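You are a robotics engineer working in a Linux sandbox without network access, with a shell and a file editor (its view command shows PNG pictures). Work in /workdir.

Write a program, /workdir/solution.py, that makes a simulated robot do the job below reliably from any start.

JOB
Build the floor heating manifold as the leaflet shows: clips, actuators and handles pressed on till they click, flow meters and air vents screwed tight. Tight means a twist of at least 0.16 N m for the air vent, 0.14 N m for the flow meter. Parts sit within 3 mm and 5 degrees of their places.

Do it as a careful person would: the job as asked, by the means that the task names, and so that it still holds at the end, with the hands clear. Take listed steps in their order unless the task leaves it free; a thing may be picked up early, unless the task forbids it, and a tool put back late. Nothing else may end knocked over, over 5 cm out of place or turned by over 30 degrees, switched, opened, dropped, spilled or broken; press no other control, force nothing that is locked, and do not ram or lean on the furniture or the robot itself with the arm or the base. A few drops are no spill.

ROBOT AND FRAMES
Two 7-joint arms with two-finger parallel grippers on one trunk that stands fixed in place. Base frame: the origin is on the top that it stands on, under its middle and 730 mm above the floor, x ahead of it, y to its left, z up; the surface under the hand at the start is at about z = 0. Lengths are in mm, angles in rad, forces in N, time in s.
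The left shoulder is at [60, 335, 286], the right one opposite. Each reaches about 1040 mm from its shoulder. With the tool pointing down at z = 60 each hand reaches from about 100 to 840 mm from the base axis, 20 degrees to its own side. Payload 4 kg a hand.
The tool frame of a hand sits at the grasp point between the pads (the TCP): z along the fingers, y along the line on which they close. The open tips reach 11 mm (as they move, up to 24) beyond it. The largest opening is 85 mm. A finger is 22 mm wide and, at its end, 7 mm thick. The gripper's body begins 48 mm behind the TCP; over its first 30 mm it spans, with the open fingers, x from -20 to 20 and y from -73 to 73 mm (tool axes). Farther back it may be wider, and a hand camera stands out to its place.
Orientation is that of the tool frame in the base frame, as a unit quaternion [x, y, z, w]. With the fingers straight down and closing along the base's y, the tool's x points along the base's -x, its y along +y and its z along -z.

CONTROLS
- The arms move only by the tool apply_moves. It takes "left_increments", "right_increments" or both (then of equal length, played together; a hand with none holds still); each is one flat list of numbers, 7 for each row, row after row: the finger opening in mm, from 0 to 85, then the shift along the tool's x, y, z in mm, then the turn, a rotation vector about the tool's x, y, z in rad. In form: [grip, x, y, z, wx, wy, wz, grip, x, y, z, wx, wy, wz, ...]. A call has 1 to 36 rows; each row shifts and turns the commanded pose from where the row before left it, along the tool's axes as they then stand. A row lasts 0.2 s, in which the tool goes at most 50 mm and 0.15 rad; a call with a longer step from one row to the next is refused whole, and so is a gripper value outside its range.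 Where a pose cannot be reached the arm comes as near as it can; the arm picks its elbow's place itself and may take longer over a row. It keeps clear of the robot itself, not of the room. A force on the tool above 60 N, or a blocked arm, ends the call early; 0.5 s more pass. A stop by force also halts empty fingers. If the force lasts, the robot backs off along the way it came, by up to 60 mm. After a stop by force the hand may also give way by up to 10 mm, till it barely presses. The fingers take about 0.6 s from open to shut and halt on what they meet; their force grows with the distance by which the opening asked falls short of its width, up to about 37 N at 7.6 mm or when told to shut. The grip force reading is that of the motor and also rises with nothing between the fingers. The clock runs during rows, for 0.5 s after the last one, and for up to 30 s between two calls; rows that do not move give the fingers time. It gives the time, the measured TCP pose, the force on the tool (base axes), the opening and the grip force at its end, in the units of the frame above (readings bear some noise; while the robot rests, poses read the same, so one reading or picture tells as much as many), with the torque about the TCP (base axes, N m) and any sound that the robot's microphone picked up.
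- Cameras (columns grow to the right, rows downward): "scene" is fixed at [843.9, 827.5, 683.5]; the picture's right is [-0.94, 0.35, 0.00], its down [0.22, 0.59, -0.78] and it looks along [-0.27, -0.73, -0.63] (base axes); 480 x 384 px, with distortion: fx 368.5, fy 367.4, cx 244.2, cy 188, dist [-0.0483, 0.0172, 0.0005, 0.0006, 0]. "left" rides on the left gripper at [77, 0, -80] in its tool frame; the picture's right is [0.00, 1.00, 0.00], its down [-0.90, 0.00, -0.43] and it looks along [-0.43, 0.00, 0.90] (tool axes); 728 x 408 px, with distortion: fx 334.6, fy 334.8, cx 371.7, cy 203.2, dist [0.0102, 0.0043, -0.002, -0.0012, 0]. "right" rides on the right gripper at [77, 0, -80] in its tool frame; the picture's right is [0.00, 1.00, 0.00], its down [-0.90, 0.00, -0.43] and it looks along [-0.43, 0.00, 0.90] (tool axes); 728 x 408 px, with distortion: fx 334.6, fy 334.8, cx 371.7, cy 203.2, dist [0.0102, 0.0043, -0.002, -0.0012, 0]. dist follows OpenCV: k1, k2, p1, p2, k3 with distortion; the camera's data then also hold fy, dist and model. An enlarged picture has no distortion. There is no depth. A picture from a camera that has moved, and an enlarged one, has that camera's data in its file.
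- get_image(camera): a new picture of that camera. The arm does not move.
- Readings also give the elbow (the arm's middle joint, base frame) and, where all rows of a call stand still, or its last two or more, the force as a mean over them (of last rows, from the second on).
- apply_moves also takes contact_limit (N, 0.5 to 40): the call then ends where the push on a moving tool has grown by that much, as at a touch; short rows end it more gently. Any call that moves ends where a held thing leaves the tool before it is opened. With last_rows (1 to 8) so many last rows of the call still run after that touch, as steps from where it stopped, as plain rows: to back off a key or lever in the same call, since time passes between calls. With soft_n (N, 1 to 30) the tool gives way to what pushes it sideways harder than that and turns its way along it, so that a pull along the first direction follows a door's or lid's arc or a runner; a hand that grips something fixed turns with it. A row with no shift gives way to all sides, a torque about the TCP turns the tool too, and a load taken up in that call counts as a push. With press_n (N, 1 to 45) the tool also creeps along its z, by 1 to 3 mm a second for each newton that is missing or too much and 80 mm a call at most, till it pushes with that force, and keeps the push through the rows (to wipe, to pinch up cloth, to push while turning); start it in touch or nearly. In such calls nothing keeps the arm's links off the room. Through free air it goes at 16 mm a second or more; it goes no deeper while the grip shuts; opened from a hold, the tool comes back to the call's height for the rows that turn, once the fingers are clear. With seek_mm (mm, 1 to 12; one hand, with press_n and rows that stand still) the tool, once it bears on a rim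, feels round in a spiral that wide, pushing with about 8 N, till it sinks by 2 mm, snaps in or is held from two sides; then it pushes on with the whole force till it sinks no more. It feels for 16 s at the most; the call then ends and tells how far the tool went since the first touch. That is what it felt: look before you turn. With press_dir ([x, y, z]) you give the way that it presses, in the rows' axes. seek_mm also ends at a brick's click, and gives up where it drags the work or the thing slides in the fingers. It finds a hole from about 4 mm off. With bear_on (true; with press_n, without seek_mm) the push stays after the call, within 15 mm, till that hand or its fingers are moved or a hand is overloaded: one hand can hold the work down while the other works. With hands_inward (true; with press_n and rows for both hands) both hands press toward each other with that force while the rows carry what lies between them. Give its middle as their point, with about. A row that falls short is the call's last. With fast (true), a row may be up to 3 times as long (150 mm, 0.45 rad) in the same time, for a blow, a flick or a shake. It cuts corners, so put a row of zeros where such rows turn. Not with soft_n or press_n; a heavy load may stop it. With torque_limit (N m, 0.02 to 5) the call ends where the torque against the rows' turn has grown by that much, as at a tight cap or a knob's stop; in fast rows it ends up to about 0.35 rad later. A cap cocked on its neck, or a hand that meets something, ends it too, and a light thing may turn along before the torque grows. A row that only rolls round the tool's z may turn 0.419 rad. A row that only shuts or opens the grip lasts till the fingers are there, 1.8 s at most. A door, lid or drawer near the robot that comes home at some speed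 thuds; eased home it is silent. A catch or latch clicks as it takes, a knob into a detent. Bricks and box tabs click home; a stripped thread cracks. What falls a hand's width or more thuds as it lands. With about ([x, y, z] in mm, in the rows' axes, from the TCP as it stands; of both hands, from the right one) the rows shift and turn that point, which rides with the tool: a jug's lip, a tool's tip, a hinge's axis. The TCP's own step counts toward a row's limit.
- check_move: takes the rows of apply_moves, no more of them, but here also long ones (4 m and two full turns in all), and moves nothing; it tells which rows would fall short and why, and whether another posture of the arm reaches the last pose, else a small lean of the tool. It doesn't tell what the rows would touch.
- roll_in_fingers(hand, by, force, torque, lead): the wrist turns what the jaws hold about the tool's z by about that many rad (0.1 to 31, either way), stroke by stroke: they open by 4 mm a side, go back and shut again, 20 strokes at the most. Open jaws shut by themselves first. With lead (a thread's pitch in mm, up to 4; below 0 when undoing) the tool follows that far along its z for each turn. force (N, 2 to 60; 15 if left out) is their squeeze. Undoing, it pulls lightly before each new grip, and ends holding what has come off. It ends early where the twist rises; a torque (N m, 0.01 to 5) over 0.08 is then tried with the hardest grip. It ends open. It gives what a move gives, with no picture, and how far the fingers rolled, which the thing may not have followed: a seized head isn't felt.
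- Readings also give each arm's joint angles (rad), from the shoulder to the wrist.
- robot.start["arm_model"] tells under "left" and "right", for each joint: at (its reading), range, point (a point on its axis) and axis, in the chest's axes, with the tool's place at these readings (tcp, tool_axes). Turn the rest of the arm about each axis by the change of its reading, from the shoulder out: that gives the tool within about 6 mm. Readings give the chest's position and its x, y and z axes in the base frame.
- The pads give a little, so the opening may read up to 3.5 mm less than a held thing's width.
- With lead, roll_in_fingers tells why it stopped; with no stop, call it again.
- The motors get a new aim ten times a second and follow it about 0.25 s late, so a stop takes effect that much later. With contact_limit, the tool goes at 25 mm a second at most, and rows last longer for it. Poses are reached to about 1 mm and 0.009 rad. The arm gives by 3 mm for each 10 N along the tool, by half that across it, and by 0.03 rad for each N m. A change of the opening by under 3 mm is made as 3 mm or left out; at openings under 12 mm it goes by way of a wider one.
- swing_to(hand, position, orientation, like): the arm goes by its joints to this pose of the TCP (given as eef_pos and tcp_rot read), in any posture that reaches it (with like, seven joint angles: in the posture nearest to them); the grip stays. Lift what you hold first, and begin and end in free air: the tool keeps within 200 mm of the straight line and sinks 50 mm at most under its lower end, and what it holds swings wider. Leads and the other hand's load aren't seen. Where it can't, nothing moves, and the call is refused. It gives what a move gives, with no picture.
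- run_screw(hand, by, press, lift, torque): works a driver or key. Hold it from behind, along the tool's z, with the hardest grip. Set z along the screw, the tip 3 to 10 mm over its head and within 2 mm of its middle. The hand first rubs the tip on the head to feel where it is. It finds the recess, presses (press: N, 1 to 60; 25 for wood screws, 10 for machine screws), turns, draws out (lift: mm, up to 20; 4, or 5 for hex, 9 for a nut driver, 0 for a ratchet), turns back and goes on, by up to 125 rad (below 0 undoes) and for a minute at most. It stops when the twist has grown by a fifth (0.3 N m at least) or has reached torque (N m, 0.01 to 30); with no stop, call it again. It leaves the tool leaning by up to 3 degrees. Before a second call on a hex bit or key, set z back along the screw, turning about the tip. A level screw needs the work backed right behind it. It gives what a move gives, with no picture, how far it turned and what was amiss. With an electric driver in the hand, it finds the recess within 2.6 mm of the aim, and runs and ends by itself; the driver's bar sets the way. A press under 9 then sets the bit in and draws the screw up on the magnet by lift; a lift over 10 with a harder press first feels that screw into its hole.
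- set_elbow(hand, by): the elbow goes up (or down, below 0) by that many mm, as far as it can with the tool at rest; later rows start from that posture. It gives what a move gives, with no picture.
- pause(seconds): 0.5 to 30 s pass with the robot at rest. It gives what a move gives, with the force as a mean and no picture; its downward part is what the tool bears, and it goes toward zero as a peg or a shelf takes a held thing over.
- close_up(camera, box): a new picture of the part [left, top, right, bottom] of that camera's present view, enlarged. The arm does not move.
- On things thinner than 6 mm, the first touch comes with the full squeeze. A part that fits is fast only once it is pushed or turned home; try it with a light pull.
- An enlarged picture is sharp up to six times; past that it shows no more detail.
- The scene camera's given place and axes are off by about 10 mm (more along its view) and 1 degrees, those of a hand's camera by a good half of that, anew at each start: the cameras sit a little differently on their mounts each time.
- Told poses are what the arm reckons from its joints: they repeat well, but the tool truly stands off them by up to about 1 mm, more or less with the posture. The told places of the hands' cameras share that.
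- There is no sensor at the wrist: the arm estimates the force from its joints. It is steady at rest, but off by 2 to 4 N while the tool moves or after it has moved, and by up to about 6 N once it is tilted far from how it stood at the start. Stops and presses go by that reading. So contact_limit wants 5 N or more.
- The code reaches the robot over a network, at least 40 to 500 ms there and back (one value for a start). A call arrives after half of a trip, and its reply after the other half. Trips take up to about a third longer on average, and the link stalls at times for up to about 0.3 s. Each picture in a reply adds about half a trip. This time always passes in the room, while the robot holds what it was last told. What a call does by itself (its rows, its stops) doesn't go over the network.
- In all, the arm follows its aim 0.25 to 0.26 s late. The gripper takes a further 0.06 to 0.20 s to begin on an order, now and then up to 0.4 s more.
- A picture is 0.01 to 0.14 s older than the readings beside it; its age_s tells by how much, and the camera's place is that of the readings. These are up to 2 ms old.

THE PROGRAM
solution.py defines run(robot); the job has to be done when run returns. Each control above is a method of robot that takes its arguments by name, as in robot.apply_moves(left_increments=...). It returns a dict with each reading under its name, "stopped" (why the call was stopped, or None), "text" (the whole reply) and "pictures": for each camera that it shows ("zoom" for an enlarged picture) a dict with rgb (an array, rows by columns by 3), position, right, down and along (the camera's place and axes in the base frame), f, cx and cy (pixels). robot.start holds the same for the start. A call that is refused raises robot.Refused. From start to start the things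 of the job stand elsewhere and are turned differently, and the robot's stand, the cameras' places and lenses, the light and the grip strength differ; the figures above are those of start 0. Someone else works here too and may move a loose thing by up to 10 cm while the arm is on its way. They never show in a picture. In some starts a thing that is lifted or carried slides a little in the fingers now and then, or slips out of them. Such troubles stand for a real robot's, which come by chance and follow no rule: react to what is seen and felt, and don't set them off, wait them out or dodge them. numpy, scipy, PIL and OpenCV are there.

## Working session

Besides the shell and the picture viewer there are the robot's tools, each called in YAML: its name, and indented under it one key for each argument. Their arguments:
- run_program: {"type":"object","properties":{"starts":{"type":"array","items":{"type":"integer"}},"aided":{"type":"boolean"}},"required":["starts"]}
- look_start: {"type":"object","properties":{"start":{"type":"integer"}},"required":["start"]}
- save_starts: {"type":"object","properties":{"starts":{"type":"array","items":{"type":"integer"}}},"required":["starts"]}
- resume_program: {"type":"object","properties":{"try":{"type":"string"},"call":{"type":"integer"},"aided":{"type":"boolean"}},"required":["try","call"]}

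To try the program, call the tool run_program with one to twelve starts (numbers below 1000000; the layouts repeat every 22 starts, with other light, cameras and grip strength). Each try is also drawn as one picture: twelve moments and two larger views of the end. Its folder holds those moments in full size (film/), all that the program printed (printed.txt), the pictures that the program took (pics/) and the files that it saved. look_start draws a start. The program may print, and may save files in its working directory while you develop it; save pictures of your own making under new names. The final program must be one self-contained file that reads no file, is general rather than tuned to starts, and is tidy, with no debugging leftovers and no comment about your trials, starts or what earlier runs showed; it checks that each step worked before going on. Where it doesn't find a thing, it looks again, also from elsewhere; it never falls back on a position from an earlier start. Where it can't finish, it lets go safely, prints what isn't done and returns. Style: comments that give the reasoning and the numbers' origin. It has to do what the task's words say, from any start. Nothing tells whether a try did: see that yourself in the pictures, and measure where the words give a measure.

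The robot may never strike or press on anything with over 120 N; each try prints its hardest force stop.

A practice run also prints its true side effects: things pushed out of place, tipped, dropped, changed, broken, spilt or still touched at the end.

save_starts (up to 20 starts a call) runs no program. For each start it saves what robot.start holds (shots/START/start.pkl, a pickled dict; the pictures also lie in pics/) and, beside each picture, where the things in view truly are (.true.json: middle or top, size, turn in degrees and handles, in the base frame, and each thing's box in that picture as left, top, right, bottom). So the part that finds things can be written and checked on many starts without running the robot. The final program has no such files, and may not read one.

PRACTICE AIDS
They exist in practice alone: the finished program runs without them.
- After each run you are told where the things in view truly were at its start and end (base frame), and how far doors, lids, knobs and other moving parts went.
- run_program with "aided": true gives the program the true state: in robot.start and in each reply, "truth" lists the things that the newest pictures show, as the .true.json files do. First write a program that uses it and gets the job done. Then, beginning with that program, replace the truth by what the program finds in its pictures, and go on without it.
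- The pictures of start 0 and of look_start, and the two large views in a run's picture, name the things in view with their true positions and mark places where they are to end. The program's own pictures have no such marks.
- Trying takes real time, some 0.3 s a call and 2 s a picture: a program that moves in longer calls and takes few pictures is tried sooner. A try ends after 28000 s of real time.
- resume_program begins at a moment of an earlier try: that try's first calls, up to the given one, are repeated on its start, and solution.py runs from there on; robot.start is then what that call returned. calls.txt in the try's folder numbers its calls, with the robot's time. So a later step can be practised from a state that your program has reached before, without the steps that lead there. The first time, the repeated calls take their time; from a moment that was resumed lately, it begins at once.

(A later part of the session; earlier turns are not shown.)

```bash
cd /workdir; cat dev/35_find.py dev/40_room.py
```

```text
# ---------------------------------------------------------------------------------------------
# The bench: what stands where.
# ---------------------------------------------------------------------------------------------

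class Bench:
    """The kit's frame, and what is known to stand and lie on the table."""

    TABLE = (-760, 480), (-276, 262)  # the part of the table top that is searched

    def __init__(self, plate):
        self.frame = shift(*plate.T[:2, 3]) @ turn(Z, yaw_of(plate.T))
        self.plate, self.woodwork = plate, Thing(WOODWORK, self.frame)
        self.furniture = [plate, self.woodwork, Thing(TRUNK, np.eye(4))]
        self.bars, self.fitted, self.loose = {}, [], []

    @property
    def fixed(self):
        return self.furniture + list(self.bars.values()) + self.fitted

    def besides(self, *things):
        return [t for t in self.fixed + self.loose if t not in things]

    def local(self, points):
        return apply(inv(self.frame), points)

    def within(self, points, area, margin=0.0):
        local = self.local(points)
        return np.all([(local[..., i] > lo + margin) & (local[..., i] < hi - margin) for i, (lo, hi) in enumerate(area)], axis=0)

    def ground(self, points, margin=0.0):
        return MAT_TOP * self.within(points, MAT, margin)


def is_same(kind, A, B, mm, rad):
    """Whether two poses of a part differ by less than that, its symmetry aside."""
    return (np.linalg.norm(apply(A, kind.shape.middle) - apply(B, kind.shape.middle)) < mm
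            and A[:3, 2] @ B[:3, 2] > np.cos(rad) and (kind.fold == ROUND or abs(A[:3, 0] @ B[:3, 0]) > np.cos(rad)))


def overlap(a, b):
    """The share of a's surface that lies well inside b."""
    if np.linalg.norm(a.middle - b.middle) > a.kind.shape.radius + b.kind.shape.radius:
        return 0.0
    return np.mean(b.kind.shape.gap(apply(inv(b.T) @ a.T, a.kind.shape.skin[::7])) < 0.5)


def guesses(kind, seed, views, bench, rng, count=3):
    """A few unlike poses near a point in which the part's outline matches the views."""
    shape = kind.shape
    corners = shape.corners[::1 + len(shape.corners) // 60] - shape.middle

    def heights(turns, middles):
        points = corners @ turns.transpose(0, 2, 1) + middles[:, None]
        return (points[..., 2] - bench.ground(points, 2)).min(1)

    def cost(turns, middles, size):
        poses = np.tile(np.eye(4), (len(turns), 1, 1))
        poses[:, :3, :3], poses[:, :3, 3] = turns, middles - turns @ shape.middle
        colour, edge = mismatch(kind, poses, views, 5 + 7 * size)
        height = heights(turns, middles)
        return poses, colour + (1 - size / 2) * edge + 0.03 * np.maximum(-2 - height, 0) + 0.004 * np.maximum(height - 3, 0)

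    # Most parts lie on a side, so most trial poses do; the others lean any way.  The best of them
    # each breed ever closer variants and keep their own best, which keeps them unlike.
    sides = Rotation.from_rotvec(np.outer(rng.uniform(0, 7, 1600), Z)) * Rotation.create_group('O')[rng.integers(24, size=1600)]
    turns = np.concatenate([sides.as_matrix(), Rotation.random(800, random_state=rng).as_matrix()])
    middles = seed + rng.normal(0, 10, (len(turns), 3))
    middles[:, 2] -= heights(turns, middles)
    poses, costs = cost(turns, middles, 1.2)
    for size, lines in ((1, 60), (0.8, 50), (0.6, 40), (0.5, 30), (0.4, 24), (0.3, 20), (0.2, 16)):
        if costs.min() > 0.95 and size < 0.5:
            return []
        best = np.argsort(costs)[:lines]
        steps = rng.normal(0, size, (lines, 16, 6)) * [4, 4, 1.5, 0.15, 0.15, 0.25] * rng.uniform(0.3, 1.5, (lines, 16, 1))
        steps[:, 0] = 0
        turns = Rotation.from_rotvec(steps[..., 3:].reshape(-1, 3)).as_matrix() @ np.repeat(turns[best], 16, axis=0)
        middles = (middles[best, None] + steps[..., :3]).reshape(-1, 3)
        poses, costs = cost(turns, middles, size)
        best = 16 * np.arange(lines) + costs.reshape(lines, 16).argmin(1)
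        turns, middles, poses, costs = turns[best], middles[best], poses[best], costs[best]
    chosen = []
    for i in np.argsort(costs):
        if costs[i] < costs.min() + 0.2 and not any(is_same(kind, poses[i], T, 6, 0.35) for T in chosen):
            chosen.append(poses[i])
    return [Thing(kind, T) for T in chosen[:count]]


def refine(thing, views, others=(), **options):
    """Fits a thing's outline, and notes how well edges and colours then agree with it."""
    others = [o for o in others if np.linalg.norm(o.middle - thing.middle) < o.kind.shape.radius + 70]
    share = fit(thing, views, others=others, **options)
    colour, edge = mismatch(thing.kind, thing.T[None], views, 6)[:, 0]
    thing.quality = (share + 1 - edge) / 2 - colour / 2
    return thing.quality


GOOD, SURE = 0.35, 0.55


def seeds(colour, views, bench, centre, radius):
    """Points near a centre where the views agree on a small patch of a colour, the clearest first."""
    steps, k = np.arange(-radius, radius + 1, 4.0), COLOURS.index(colour)
    grid = np.stack([*np.meshgrid(steps, steps), np.zeros((len(steps),) * 2)], axis=2) + [centre[0], centre[1], 0]
    grid[..., 2] = bench.ground(grid) + (25 if colour == 'white' else 12)
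    votes, count = np.zeros((2, len(steps), len(steps)), np.float32)
    for view in views:
        pixels = view.project(grid)
        shown = sample((view.misses[k] >= 0).astype(np.uint8), pixels)
        votes += shown * (sample(view.colours[k], pixels) / 255)
        count += shown
    votes = (votes / np.maximum(count, min(2, len(views)))) ** 2
    votes = cv2.GaussianBlur(votes, (0, 0), 1.5) - cv2.GaussianBlur(votes, (0, 0), 9)
    votes *= bench.within(grid, bench.TABLE, 3) & (np.linalg.norm(grid[..., :2] - centre[:2], axis=2) < radius)
    peaks = (votes == cv2.dilate(votes, np.ones((7, 7)))) & (votes > (0.3 if colour == 'white' else 0.1))
    return grid[peaks][np.argsort(-votes[peaks])]


def find_parts(views, bench, centre, radius, known, kinds=LOOSE, rivals=()):
    """The loose parts within a radius, other than the known things; of rivals for a place, the best."""
    rng, trials, sure = np.random.default_rng(0), list(rivals), list(known)
    for colour in ('red', 'brass', 'blue', 'white', 'dark'):
        for seed in seeds(colour, views, bench, centre, radius):
            near = sorted((v for v in views if v.sees(seed[None])[0]), key=lambda v: np.linalg.norm(v.pose[:3, 3] - seed) / v.f)[:4]
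            for kind in kinds:
                if colour in (kind.colour, kind.shape.colours[1]) and all(t.kind.shape.gap(apply(inv(t.T), [seed]))[0] > 4 for t in sure):
                    things = guesses(kind, seed, near, bench, rng)
                    things.sort(key=lambda t: -refine(t, near, sure))
                    trials += things
                    sure += [t for t in things[:1] if t.quality > SURE]
    found = []
    for thing in sorted(trials, key=lambda t: -t.quality):
        if thing.quality > GOOD and all(overlap(thing, t) < 0.08 for t in known + found):
            found.append(thing)
    return found


def find_leaflet(views, bench):
    """The leaflet, by its lower edge and its sides; it stands somewhere behind the plate."""
    top = LEAFLET.shape.corners[2] * [0, 1, 1]
    lines = [(np.linspace((-210, 0, 6), (210, 0, 6), 30), X)] + [(np.linspace((x, 0, 6), top * 0.7 + x * X, 14), unit(top)) for x in (-210, 210)]

    def score(x):
        poses, total = bench.frame @ level_poses(x * [1, 1, 0], x[:, 2]), 0
        for points, tangent in lines:
            seen, count = 0, 4
            for view in views:
                C = inv(view.pose) @ poses
                strength, shown, _ = edge_strength(view, points @ C[:, :3, :3].transpose(0, 2, 1) + C[:, None, :3, 3], C[:, None, :3, :3] @ tangent)
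                seen, count = seen + (strength * shown).sum(1), count + shown.sum(1)
            total = total + seen / count
        return total / 3

    rng = np.random.default_rng(0)
    x = rng.uniform((-200, 115, -0.35), (200, 260, 0.35), (12000, 3))
    for size in (8, 5, 3, 2):
        best = x[np.argsort(-score(x))[:100]]
        x = np.vstack([best, np.repeat(best, 15, axis=0) + rng.normal(0, size, (1500, 3)) * [1.5, 1, 0.005]])
    scores = score(x)
    x = x[scores.argmax()]
    return Thing(LEAFLET, bench.frame @ shift(x[0], x[1]) @ turn(Z, x[2])), scores.max()


def find_bar(colour, views, bench):
    """A bar on its rests, which stand in front of the plate and along it."""
    kind = BARS[colour]
    poses = bench.frame @ np.array([shift(x, y, BAR_ON_RESTS) for x in range(-30, 31, 6) for y in range(-230, -99, 4)])
    colours, edges = mismatch(kind, poses, views, 8)
    bars = [Thing(kind, poses[i]) for i in np.argsort(colours + edges)[:4]]
    return max(bars, key=lambda bar: refine(bar, views, doubt=LEVEL))


def settle(thing, bench):
    """Takes out what a fit leaves loose: a part that nearly rests on level ground does, and a round one has any spin."""
    kind = thing.kind
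    ups = np.vstack([Z, -Z, *kind.sides])
    if kind.fold == ROUND:
        thing.T = thing.T @ turn(Z, np.arctan2(thing.T[2, 1], thing.T[2, 0]))
    up = ups[(ups @ thing.T[2, :3]).argmax()]
    middle = shift(*thing.middle)
    T = middle @ tip_onto(thing.T[:3, :3] @ up, Z) @ inv(middle) @ thing.T
    corners = apply(T, kind.shape.corners)
    gap = corners[:, 2].min() - bench.ground(thing.middle)
    if up @ thing.T[2, :3] > np.cos(0.08) and (abs(gap) < 2 or kind in THERMOMETERS.values()):
        thing.T = raised(T, -gap * (abs(gap) < 2))
# ---------------------------------------------------------------------------------------------
# Room for the hand.  Everything is come at from above, so a map of heights tells what is free.
# ---------------------------------------------------------------------------------------------

HEADROOM = 2.0  # over a thing; heights are known to about 1 mm, and the arm keeps to them as well


def box_points(lo, hi, spacing):
    """Points all over the faces of a box."""
    grid = np.stack(np.meshgrid(*(np.linspace(a, b, int((b - a) / spacing) + 2) for a, b in zip(lo, hi))), axis=-1).reshape(-1, 3)
    return grid[((grid == lo) | (grid == hi)).any(1)]


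@functools.lru_cache(None)
def hand_points(opening):
    """Points all over the gripper; they are sparse on its body, which is taken 4 mm larger for that."""
    fingers = [box_points(lo, hi, 4 if hi[0] - lo[0] < 23 and hi[1] - lo[1] < 14 else 8) for lo, hi in finger_boxes(opening)]
    return np.vstack(fingers + [box_points(lo - 4, hi + 4, 15) for lo, hi in HAND_BOXES]).astype(np.float32)


class Relief:
    """The height of the table and of some things on it, for each square mm of the kit's frame."""

    CORNER, SIZE = np.array([-900, -480]), np.array([1700, 1000])
    MARGINS = (0, 2, 4, 6, 9, 12)

    def __init__(self, bench, things):
        self.to_map = shift(*-self.CORNER) @ inv(bench.frame)
        heights = np.zeros(self.SIZE, np.float32)
        (x0, y0), (x1, y1) = np.transpose(MAT) - self.CORNER
        heights[x0:x1, y0:y1] = MAT_TOP
        heights[:, bench.TABLE[1][1] - self.CORNER[1]:] = 130  # the back of the table isn't surveyed, and clothes lie there
        for thing in things:
            T, shape = self.to_map @ thing.T, thing.kind.shape
            for (_, corners), faces in zip(shape.solids, np.split(shape.faces @ inv(T), shape.first_face[1:])):
                ends = apply(T, corners)[:, :2]
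                (x0, y0), (x1, y1) = np.clip([ends.min(0), ends.max(0) + 2], 0, self.SIZE).astype(int)
                room = -(np.stack(np.mgrid[x0:x1, y0:y1], axis=2) @ faces[:, :2].T + faces[:, 3])
                up = faces[:, 2] > 0.05
                top = ((room[..., up] + 0.5) / faces[up, 2]).min(2)
                within = (room - faces[:, 2] * top[..., None] > -0.6).all(2)
                heights[x0:x1, y0:y1] = np.maximum(heights[x0:x1, y0:y1], (top - 0.5) * within)
        self.maps = []  # the heights with everything widened by each of MARGINS
        for more in np.diff(self.MARGINS, prepend=0):
            heights = cv2.dilate(heights, cv2.getStructuringElement(cv2.MORPH_ELLIPSE, (2 * more + 1,) * 2))
            self.maps.append(heights.astype(np.float16))

    def cells(self, in_map):
        x, y = ((in_map[..., i] + 0.5).clip(0, self.SIZE[i] - 1).astype(np.int32) for i in (0, 1))
        return x * int(self.SIZE[1]) + y

    def room(self, poses, points):
        """For points carried to each of the poses, the widest margin that they keep sideways; -1: none."""
        poses, found = (self.to_map @ np.reshape(poses, (-1, 4, 4))).astype(np.float32), []
        for T in np.array_split(poses, len(poses) // 100 + 1):
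            q = points @ T[:, :3, :3].transpose(0, 2, 1) + T[:, None, :3, 3]
            cells, z, free = self.cells(q), q[..., 2] - HEADROOM, np.arange(len(T))
            found.append(np.full(len(T), -1))
            for margin, heights in zip(self.MARGINS, self.maps):
                free = free[(heights.ravel()[cells[free]] <= z[free]).all(1)]
                found[-1][free] = margin
        return np.concatenate(found)

    def rise(self, T, points):
        """How far points carried at a pose must go up to be level with the tops of all that is near."""
        q = apply(self.to_map @ T, points)
        return (self.maps[-1].ravel()[self.cells(q)] - q[:, 2]).max()

    def elbow_room(self, points):
        """For points on the table, the distance to the nearest thing that stands on it or on the mat."""
        return distance_to(self.maps[0] > MAT_TOP + 1).ravel()[self.cells(apply(self.to_map, points))]


class Unseen:
    """Stands in for the relief till the table has been seen: the leaflet, its tallest thing, may be anywhere."""

    @staticmethod
    def rise(T, points):
        return LEAFLET.shape.corners[:, 2].max() - apply(T, points)[:, 2].min()
```

```bash
cd /workdir; cat dev/45_arm.py dev/50_plan.py
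```

```text
# ---------------------------------------------------------------------------------------------
# An arm.  Its shoulder and wrist are ball joints, so its postures can be worked out directly; the
# lengths and the joints' ranges are those of the robot's arm model.
# ---------------------------------------------------------------------------------------------

UPPER_ARM, FOREARM, HAND = 420.8, 314.4, 309.5
JOINT_RANGE = np.array([(-3.054, 3.054), (-2.199, 2.199), (-3.054, 3.054), (0.035, 2.531), (-3.054, 3.054), (-2.042, 2.042), (-3.054, 3.054)])
SWIVELS = np.radians(np.arange(-45, 61, 15))  # of the elbow, from straight up toward its own side
DOWN = turn(Y, np.pi)  # fingers down, the camera on the robot's side
UNREACHABLE = 100.0


class Stuck(Exception):
    """A move can't be made, or didn't do what it was meant to."""


def zyz(M):
    return np.stack([np.arctan2(M[..., 1, 2], M[..., 0, 2]), np.arccos(M[..., 2, 2].clip(-1, 1)), np.arctan2(M[..., 2, 1], -M[..., 2, 0])], axis=-1)


class Arm:
    def __init__(self, robot, side):
        self.robot, self.side = robot, side
        self.sign = 1 if side == 'left' else -1
        self.shoulder = np.array([60, 335 * self.sign, 286.0])
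        self.senses = np.array([-self.sign, 1, self.sign, 1, self.sign, 1, self.sign])
        self.camera, self.grip = Camera(), 85
        self.load = self.grasp = None  # what the fingers hold, posed in the tool's frame, and how they took it
        self.whole = None  # the last picture that wasn't enlarged
        self.clicked = False  # whether a click was heard since this was last cleared
        self.note(robot.start)
        self.aim = self.tool  # the commanded pose, on which the next rows build

    def note(self, reply):
        position, quaternion, self.joints, self.force, self.torque, self.opening = (
            np.array(reply[f'{self.side}_{name}'], float)
            for name in ('eef_pos', 'tcp_rot', 'joint angles', 'contact_force', 'ft_torque', 'opening'))
        self.tool = pose(position, Rotation.from_quat(quaternion).as_matrix())
        self.rested = False
        self.clicked |= any(sound in str(reply.get('heard')) for sound in ('snap', 'click'))
        return reply

    @property
    def points(self):
        """The gripper with its load."""
        if self.load is None:
            return hand_points(self.grip)
        return np.vstack([hand_points(int(self.opening)), apply(self.load.T, self.load.kind.shape.skin)]).astype(np.float32)

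    def postures(self, T):
        """The joint angles for each swivel and either flip of the wrist, and how awkward each is."""
        line = T[:3, 3] - HAND * T[:3, 2] - self.shoulder
        span = np.linalg.norm(line)
        bend = np.arccos(np.clip((span ** 2 - UPPER_ARM ** 2 - FOREARM ** 2) / (2 * UPPER_ARM * FOREARM), -1, 0.9999))
        lift = np.arctan2(FOREARM * np.sin(bend), UPPER_ARM + FOREARM * np.cos(bend))
        line = line / span
        up = unit(Z - line[2] * line)
        across = np.outer(np.cos(SWIVELS), up) + np.outer(np.sin(SWIVELS), self.sign * np.cross(up, line))
        hinge = np.cross(across, line)
        upper, fore = (np.stack([np.sin(a) * line - np.cos(a) * across, hinge, np.cos(a) * line + np.sin(a) * across], axis=2)
                       for a in (lift, lift - bend))
        arm = np.column_stack([zyz(upper), np.full(len(SWIVELS), bend)])
        wrist = zyz(fore.transpose(0, 2, 1) @ T[:3, :3] * [-1, -1, 1])
        joints = np.vstack([np.hstack([arm, w]) for w in (wrist, wrap(wrist * [1, -1, 1] + [np.pi, 0, np.pi]))]) * self.senses
        spare = np.minimum(joints - JOINT_RANGE[:, 0], JOINT_RANGE[:, 1] - joints).min(1)
        awkward = 5 * np.maximum(0.4 - spare, 0) + 0.4 * np.abs(np.tile(SWIVELS, 2) - 0.15) + 0.8 * (joints[:, 5] < 0)
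        return joints, awkward + UNREACHABLE * (spare < 0.1)

    def posture(self, *poses):
        """The easiest posture at the first of some poses from which rows reach the others, and its cost."""
        joints, awkward = map(np.array, zip(*map(self.postures, poses)))
        costs = awkward.max(0) + UNREACHABLE * (np.abs(joints - joints[0]).max((0, 2)) > 1.5)
        return joints[0, costs.argmin()], costs.min()

    def cost(self, *poses):
        return self.posture(*poses)[1]

    def tool_at(self, joints):
        q = joints * self.senses
        T = shift(*self.shoulder) @ pose(R=Rotation.from_euler('ZYZ', q[:3]).as_matrix()) @ shift(z=UPPER_ARM) @ turn(Y, q[3])
        return T @ shift(z=FOREARM) @ pose(R=Rotation.from_euler('ZYZ', q[4:] + [0, 0, np.pi]).as_matrix()) @ shift(z=HAND)

    def fly(self, relief, T, *later):
        """Goes to a pose, in a posture that also suits the later ones; over things, if they are in the way."""
        goal, cost = self.posture(T, *later)
        if cost >= UNREACHABLE:
            raise Stuck('a pose is out of reach')
        points = self.points
        for height in (0, 40, 90, 160, 250):
            route = [self.joints, *(self.lifted(*end, height) for end in ((self.aim, self.joints), (T, goal)) if height), goal]
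            legs = [np.linspace(a, b, int(np.abs(a - b).max() / 0.025) + 2) for a, b in zip(route, route[1:])]
            rises = [relief.rise(self.tool_at(q), points) for leg in legs for q in leg[::2]] + [relief.rise(T, points)]
            if max(rises) < max(-12, rises[0] + 3, rises[-1] + 3):
                break
        else:
            raise Stuck('there is no free way')
        # Rows are quicker than a swing, but they can't flip the wrist, and they leave the elbow to the arm.
        if len({q[5] > 0 for q in route}) == 1:
            self.follow([[self.tool_at(q) for q in leg] for leg in legs], T)
            if self.is_at(T, 2.5) and (cost < 1.2 or np.abs(self.joints - goal).max() < 0.2):
                return
            route = [self.joints, goal]
        for a, b in zip(route, route[1:]):
            # Short pieces keep the tool near their straight line, as swing_to asks.
            for q in np.linspace(a, b, int(np.abs(a - b)[:6].max() / 0.8) + 2)[1:]:
                self.swing(T if np.allclose(q, goal) else self.tool_at(q), q)

    def is_at(self, T, mm):
        way = inv(self.tool) @ T
        return np.linalg.norm(way[:3, 3]) < mm and np.linalg.norm(rotvec(way)) < mm / 100

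    def follow(self, legs, T):
        """Goes by rows along some legs of poses, bent so that they begin at the aim and end at T."""
        first, last = inv(legs[0][0]) @ self.aim, inv(legs[-1][-1]) @ T
        bends = iter(np.linspace(*([*D[:3, 3], *rotvec(D)] for D in (first, last)), sum(map(len, legs))))
        poses = [self.aim]
        for leg in legs:
            leg = [W @ nudge(next(bends)) for W in leg]
            for W, after in zip(leg, leg[1:]):
                step = inv(poses[-1]) @ after
                if np.linalg.norm(step[:3, 3]) > 48 or np.linalg.norm(rotvec(step)) > 0.145:
                    poses.append(W)
            poses += [leg[-1]] * 2  # the still row keeps the lagging arm from cutting the corner
        rows = [[*step[:3, 3], *rotvec(step)] for step in (inv(A) @ B for A, B in zip(poses, poses[1:] + [T]))]
        for i in range(0, len(rows), 36):
            self.aim = (poses + [T])[min(i + 36, len(rows))]
            stopped = self.play(rows[i:i + 36])['stopped']
            if stopped:
                raise Stuck(f'a move was stopped: {stopped}')
        self.rested = True

    def lifted(self, T, joints, height):
        """A posture like the given one with the tool that much higher, drawn in where the arm is too short."""
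        inward = unit((self.shoulder - T[:3, 3]) * [1, 1, 0])
        options = [self.postures(shift(*(d * inward + height * Z)) @ T) for d in (0, 40, 80, 130, -40, -80)]
        q, awkward = map(np.concatenate, zip(*options))
        return q[(awkward + np.abs(q - joints).sum(1) + np.repeat(np.arange(len(options)), len(q) // len(options))).argmin()]

    def swing(self, T, like):
        try:
            reply = self.note(self.robot.swing_to(hand=self.side, position=T[:3, 3].tolist(), like=like.tolist(),
                                                  orientation=Rotation.from_matrix(T[:3, :3]).as_quat().tolist()))
        except self.robot.Refused as why:
            raise Stuck(f'a swing was refused: {why}')
        self.aim = self.tool if reply['stopped'] else T
        if not self.is_at(T, 5):
            raise Stuck('a swing fell short')

    def play(self, rows, **options):
        flat = [float(x) for row in rows for x in (self.grip, *row)]
        try:
            reply = self.note(self.robot.apply_moves(**{f'{self.side}_increments': flat}, **options))
        except self.robot.Refused as why:
            self.aim = self.tool
            raise Stuck(f'a move was refused: {why}')
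        if reply['stopped'] or 'press_n' in options:
            self.aim = self.tool
        return reply

    def slide(self, T, step=20, **options):
        """Goes straight to a pose in rows of step mm; tells whether it got there without a stop."""
        way = inv(self.aim) @ T
        count = min(36, int(max(np.linalg.norm(way[:3, 3]) / step, np.linalg.norm(rotvec(way)) / 0.05)) + 1)
        twist = rotvec(way) / count
        self.aim = T
        stopped = self.play([(*turn(twist, -i)[:3, :3] @ way[:3, 3] / count, *twist) for i in range(count)], **options)['stopped']
        if not stopped and not self.is_at(T, 8):
            self.aim = self.tool
            raise Stuck('a move fell short')
        return not stopped

    def stay(self, rows, **options):
        return self.play(np.zeros((rows, 6)), **options)

    def roll(self, angle, **options):
        """Turns what the fingers hold, stroke by stroke; tells whether that ended at a stop.  They end open."""
        reply = self.note(self.robot.roll_in_fingers(hand=self.side, by=angle, force=20, **options))
        self.aim = self.tool
        return bool(reply['stopped'])

    def fingers(self, opening):
        if opening != self.grip:
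            self.grip = opening
            self.stay(1)

    @property
    def holds(self):
        """Whether the fingers are still held apart; the pads give by up to 3.5 mm."""
        return self.load is not None and self.opening > max(self.grasp.width - 3.5, 1.5)

    def look(self, point=None, size=None):
        """A picture; with a point, an enlarged one that shows about size mm round it."""
        if not self.rested:  # the arm lags its aim, and a picture lags the readings
            self.stay(1)
            self.rested = True
        if point is None:
            self.whole = View(self.robot.get_image(camera=self.side)['pictures'][self.side], self.camera, self.tool[:3, 3], self.opening)
            return self.whole
        limits, q = np.array(self.whole.rgba.shape[1::-1]), apply(inv(self.tool @ self.camera.mount), point)
        half = limits / 2 * np.clip(size * self.whole.f / q[2] / limits[1], 1 / 6, 1)
        middle = np.clip(self.whole.pixels(q), half, limits - half)
        reply = self.robot.close_up(camera=self.side, box=[int(x) for x in (*(middle - half), *(middle + half))])
        return View(reply['pictures']['zoom'], self.camera, self.tool[:3, 3], self.opening, 0.9 * q[2])
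# ---------------------------------------------------------------------------------------------
# Planning.  A part is fitted with a grip from straight above.  One that lies is first stood up: it
# is taken with the hand leaning one way, and put down with the hand leaning the other way.
# ---------------------------------------------------------------------------------------------

@dataclasses.dataclass
class Grasp:
    tool: np.ndarray  # in the part's frame
    width: float
    opening: int
    cost: float = 0.0
    up: np.ndarray = None  # the part's direction that points up once it is put down


def top_grasps(kind, x=0.0):
    height, width, opening = kind.hold
    turns = np.arange(0, 2 * np.pi, np.pi / (12 if kind.fold == ROUND else 1))
    return [Grasp(shift(x, 0, height) @ turn(Z, a) @ DOWN, width, opening) for a in turns]


def lowest(corners, directions):
    return (corners @ np.transpose(directions)).min(0)


def turning_grasps(thing, ups, ground):
    """Grasps that clear the ground both as a part lies now and with one of ups pointing up."""
    kind, now, found = thing.kind, thing.T[2, :3], []
    floors = lowest(kind.shape.corners, ups)
    sideways, deep = np.meshgrid(np.arange(-12, 13, 4), np.arange(-8, 25, 1.0), indexing='ij')
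    for line, width, patch in kind.pinches:
        slope, tip, opening = abs(line @ now), tip_of(width), int(width) + 16
        if slope > 0.65:
            continue
        hand = np.vstack([box_corners(boxes).reshape(-1, 3) for boxes in (finger_boxes(width), finger_boxes(opening))]
                         + [box_corners(HAND_BOXES + [[-6] * 3, [6] * 3]).reshape(-1, 3)])
        for y, lean in itertools.product((line, -line), np.radians(np.arange(-65, 66, 5))):
            z = apply(turn(y, lean), unit((line @ now) * line - now))
            R = np.column_stack([np.cross(y, z), y, z])
            tilts, slopes = np.arccos(np.clip(-ups @ z, -1, 1)), np.abs(ups @ y)
            k = (tilts + 2 * slopes).argmin()
            if tilts[k] > 1.2 or slopes[k] > 0.3:
                continue
            # The pads are 22 wide and 37 long, and a part is safe only 1 mm within their rim.
            places = patch.mean(0) + sideways[..., None] * R[:, 0] + (deep[..., None] - tip) * z
            on_pad = (patch - places[..., None, :]) @ R
            held = (np.abs(on_pad[..., 0]) < 10) & (np.abs(on_pad[..., 2] - tip + 18.5) < 17.5)
            spread = np.hypot(*(np.where(held, on_pad[..., i], -99).max(2) - np.where(held, on_pad[..., i], 99).min(2) for i in (0, 2)))
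            spread *= held.any(2)
            centre = (held @ patch) / np.maximum(held.sum(2), 1)[..., None]
            clear = np.minimum(places @ now + lowest(hand, [now @ R]) + thing.T[2, 3] - ground,
                               places @ ups[k] + lowest(hand, [ups[k] @ R]) - floors[k])
            costs = (0.25 * np.maximum(14 - spread, 0) + 0.03 * np.abs(sideways) + 0.4 * np.maximum(3.5 - clear, 0)
                     + 0.03 * np.linalg.norm(centre - kind.shape.middle, axis=2)
                     + 0.1 * np.maximum(np.where(held, on_pad[..., 2], 99).min(2) - tip + 9, 0)
                     + UNREACHABLE * ((spread < 5) | (clear < HEADROOM + 0.1)))
            costs += 8 / width + 3 * (slope + slopes[k]) + 2 * sum(max(a - 0.5, 0) ** 2 for a in (abs(lean), tilts[k]))
            # Shallower grasps than the best are kept as well, for where something is in the fingers' way.
            found += [Grasp(pose(places[i, j], R), width, opening, costs[i, j], ups[k])
                      for i, best in enumerate(costs.argmin(1)) for j in range(best, -1, -2) if costs[i, j] < UNREACHABLE]
    return sorted(found, key=lambda grasp: grasp.cost)


def only_pads_touch(kind, grasp):
    """Whether the rest of a part keeps clear of the closing fingers and of the palm."""
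    boxes = np.vstack([finger_boxes(w) for w in (grasp.width + 2, grasp.opening)] + [HAND_BOXES]) + [[-2, 0, -2], [2, 0, 2]]
    q = apply(inv(grasp.tool), kind.shape.skin)[:, None]
    return not ((q > boxes[:, 0]) & (q < boxes[:, 1])).all(2).any()


def crowding(room):
    """The cost of a margin: parts are placed to about a mm, so 2 mm is the least that will do."""
    return np.interp(room, [0, 2, 4, 6, 9], [UNREACHABLE, 2.5, 0.9, 0.3, 0])


class Planner:
    """Ways to take one thing and to put it down, among the others as they now stand."""

    def __init__(self, bench, arms, thing):
        self.bench, self.arms, self.thing = bench, arms, thing
        self.others = Relief(bench, bench.besides(thing))
        self.all = Relief(bench, bench.besides(thing) + [thing])

    def free(self, grasps):
        """Yields the grasps with room for the open and the closed fingers, at a narrower opening if need be."""
        for first in range(0, len(grasps), 200):
            found = []
            for width, opening in {(grasp.width, grasp.opening) for grasp in grasps[first:first + 200]}:
                group = [grasp for grasp in grasps[first:first + 200] if grasp.width == width]
                poses = np.array([self.thing.T @ grasp.tool for grasp in group])
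                shut = self.others.room(poses, hand_points(int(width)))
                for size in (opening, opening - 6):
                    room = np.minimum(shut, self.all.room(poses, hand_points(size)))
                    found += [dataclasses.replace(grasp, opening=size, cost=grasp.cost + cost)
                              for grasp, cost in zip(group, crowding(room)) if cost < UNREACHABLE]
            yield from sorted(found, key=lambda grasp: grasp.cost)

    def picks(self, grasps, also=lambda arm, grasp: 0):
        """(cost, arm, grasp) for the best grasps that an arm can reach, best first."""
        found, easy = [], {}
        for grasp in grasps:
            way = grasp.tool[:3, :3].tobytes()
            if way not in easy:
                easy[way] = [arm for arm in self.arms if arm.cost(self.thing.T @ grasp.tool) < UNREACHABLE]
        for grasp in self.free([grasp for grasp in grasps if easy[grasp.tool[:3, :3].tobytes()]]):
            if only_pads_touch(self.thing.kind, grasp):
                T = self.thing.T @ grasp.tool
                for arm in easy[grasp.tool[:3, :3].tobytes()]:
                    cost = grasp.cost + arm.cost(raised(T, 60), T) + also(arm, grasp)
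                    found += [(cost, arm, grasp)] * bool(cost < UNREACHABLE)
            if len(found) >= 150:
                break
        return sorted(found, key=lambda pick: pick[0])

    def spots(self, arm, toward):
        """(cost, point) for free places on level ground, well within reach and on the way to a point."""
        bench = self.bench
        points = apply(bench.frame, [(x, y, 0) for x in range(-560, 440, 20) for y in range(-220, 200, 20)])
        on_mat, near_mat = (bench.within(points, MAT, margin) for margin in (32, -32))
        points[:, 2] = MAT_TOP * on_mat
        room, reach = self.others.elbow_room(points), np.linalg.norm((points - arm.shoulder)[:, :2], axis=1)
        way = sum(np.linalg.norm((points - end)[:, :2], axis=1) for end in (self.thing.middle, toward))
        costs = way / 300 + np.maximum(75 - room, 0) / 12 + 1.0 * ~on_mat + np.maximum(np.abs(reach - 480) - 100, 0) / 40
        costs[(near_mat & ~on_mat) | (room < 42)] = UNREACHABLE
        best = []
        for i in np.argsort(costs):
            if costs[i] < UNREACHABLE and len(best) < 14 and all(np.linalg.norm(points[i] - p) > 35 for _, p in best):
                best.append((costs[i], points[i]))
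        return best

    def put_downs(self, arm, grasp, spots):
        """The best tool pose to let go at, with the grasp's side up, and its cost."""
        kind = self.thing.kind
        rest = tip_onto(grasp.up, Z) @ shift(*-kind.shape.middle)
        rest = raised(rest, -apply(rest, kind.shape.corners)[:, 2].min())
        yaws = np.radians(np.arange(0, 360, 15))
        poses = np.concatenate([level_poses(point, yaws) @ rest for _, point in spots])
        tools = poses @ grasp.tool
        costs = np.repeat([cost for cost, _ in spots], len(yaws)) + 2 * crowding(self.others.room(tools, hand_points(grasp.opening)) - 3)
        picked = arm.posture(self.thing.T @ grasp.tool)[0]
        for i in np.flatnonzero(costs < UNREACHABLE):
            joints, cost = arm.posture(tools[i])
            costs[i] += cost + 0.15 * np.abs(joints - picked).sum()
        if grasp.up[2] < 0.9:
            costs[costs < UNREACHABLE] += self.standing_up(Thing(kind, rest), poses[costs < UNREACHABLE])
        for i in np.argsort(costs)[:20]:
            if costs[i] < UNREACHABLE and arm.cost(raised(tools[i], 60), tools[i]) < UNREACHABLE:
                return tools[i], costs[i]
        return None, UNREACHABLE

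    def standing_up(self, lying, poses):
        """For poses in which a part lies on one and the same side, the cost of taking it again to stand it up."""
        costs, tried = np.full(len(poses), UNREACHABLE), []
        for grasp in turning_grasps(lying, Z[None], 0) if len(poses) else ():
            if len(tried) < 6 and not any(np.allclose(R, grasp.tool[:3, :3]) for R in tried) and only_pads_touch(lying.kind, grasp):
                tried.append(grasp.tool[:3, :3])
                tools = poses @ grasp.tool
                more = grasp.cost + crowding(self.others.room(tools, hand_points(grasp.opening)) - 3)
                for i in np.flatnonzero(more < costs):
                    costs[i] = min(costs[i], more[i] + min(arm.cost(tools[i]) for arm in self.arms))
        return costs

    def move(self, ups, toward):
        """(cost, arm, grasp, tool pose to let go at) that leaves the thing on a free place with one of ups up."""
        ground = self.bench.ground(apply(self.thing.T, self.thing.kind.shape.corners)).min()
        picks = self.picks(turning_grasps(self.thing, np.reshape(ups, (-1, 3)), ground))
        spots = {arm: self.spots(arm, toward) for arm in self.arms}
        plans, tried = [], []
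        for cost, arm, grasp in picks:
            if spots[arm] and len(plans) < 3 and len(tried) < 12 and not any(a is arm and np.allclose(R, grasp.tool[:3, :3]) for a, R in tried):
                tried.append((arm, grasp.tool[:3, :3]))
                T, more = self.put_downs(arm, grasp, spots[arm])
                plans += [(cost + more, arm, grasp, T)] * bool(more < UNREACHABLE)
        return min(plans, key=lambda plan: plan[0], default=None)


def sight(point, distance, yaw, lean=(0, 0, 0)):
    """The tool's pose from which the camera looks straight at a point."""
    return shift(*point) @ turn(lean) @ turn(Z, yaw) @ DOWN @ shift(*-apply(Camera.TOLD, distance * Z))


def viewpoints(arm, relief, point, distance, yaws):
    """(cost, pose) from which an arm can look at a point; it leans in or out where it has to."""
    outward, found = np.cross(unit((point - arm.shoulder) * [1, 1, 0]), Z), []
    for yaw in yaws:
        for lean in (0, 0.2, -0.2, 0.4, -0.4, 0.6, 0.8):
            for back in (0, 40, 80, 140, 200):
                T = sight(point, distance + back, yaw, lean * outward)
                if relief.rise(T, hand_points(85)) < -25:
                    cost = arm.cost(T) + 2 * abs(lean) + back / 80
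                    found += [(cost, T)] * bool(cost < UNREACHABLE)
                    break
    return found
```

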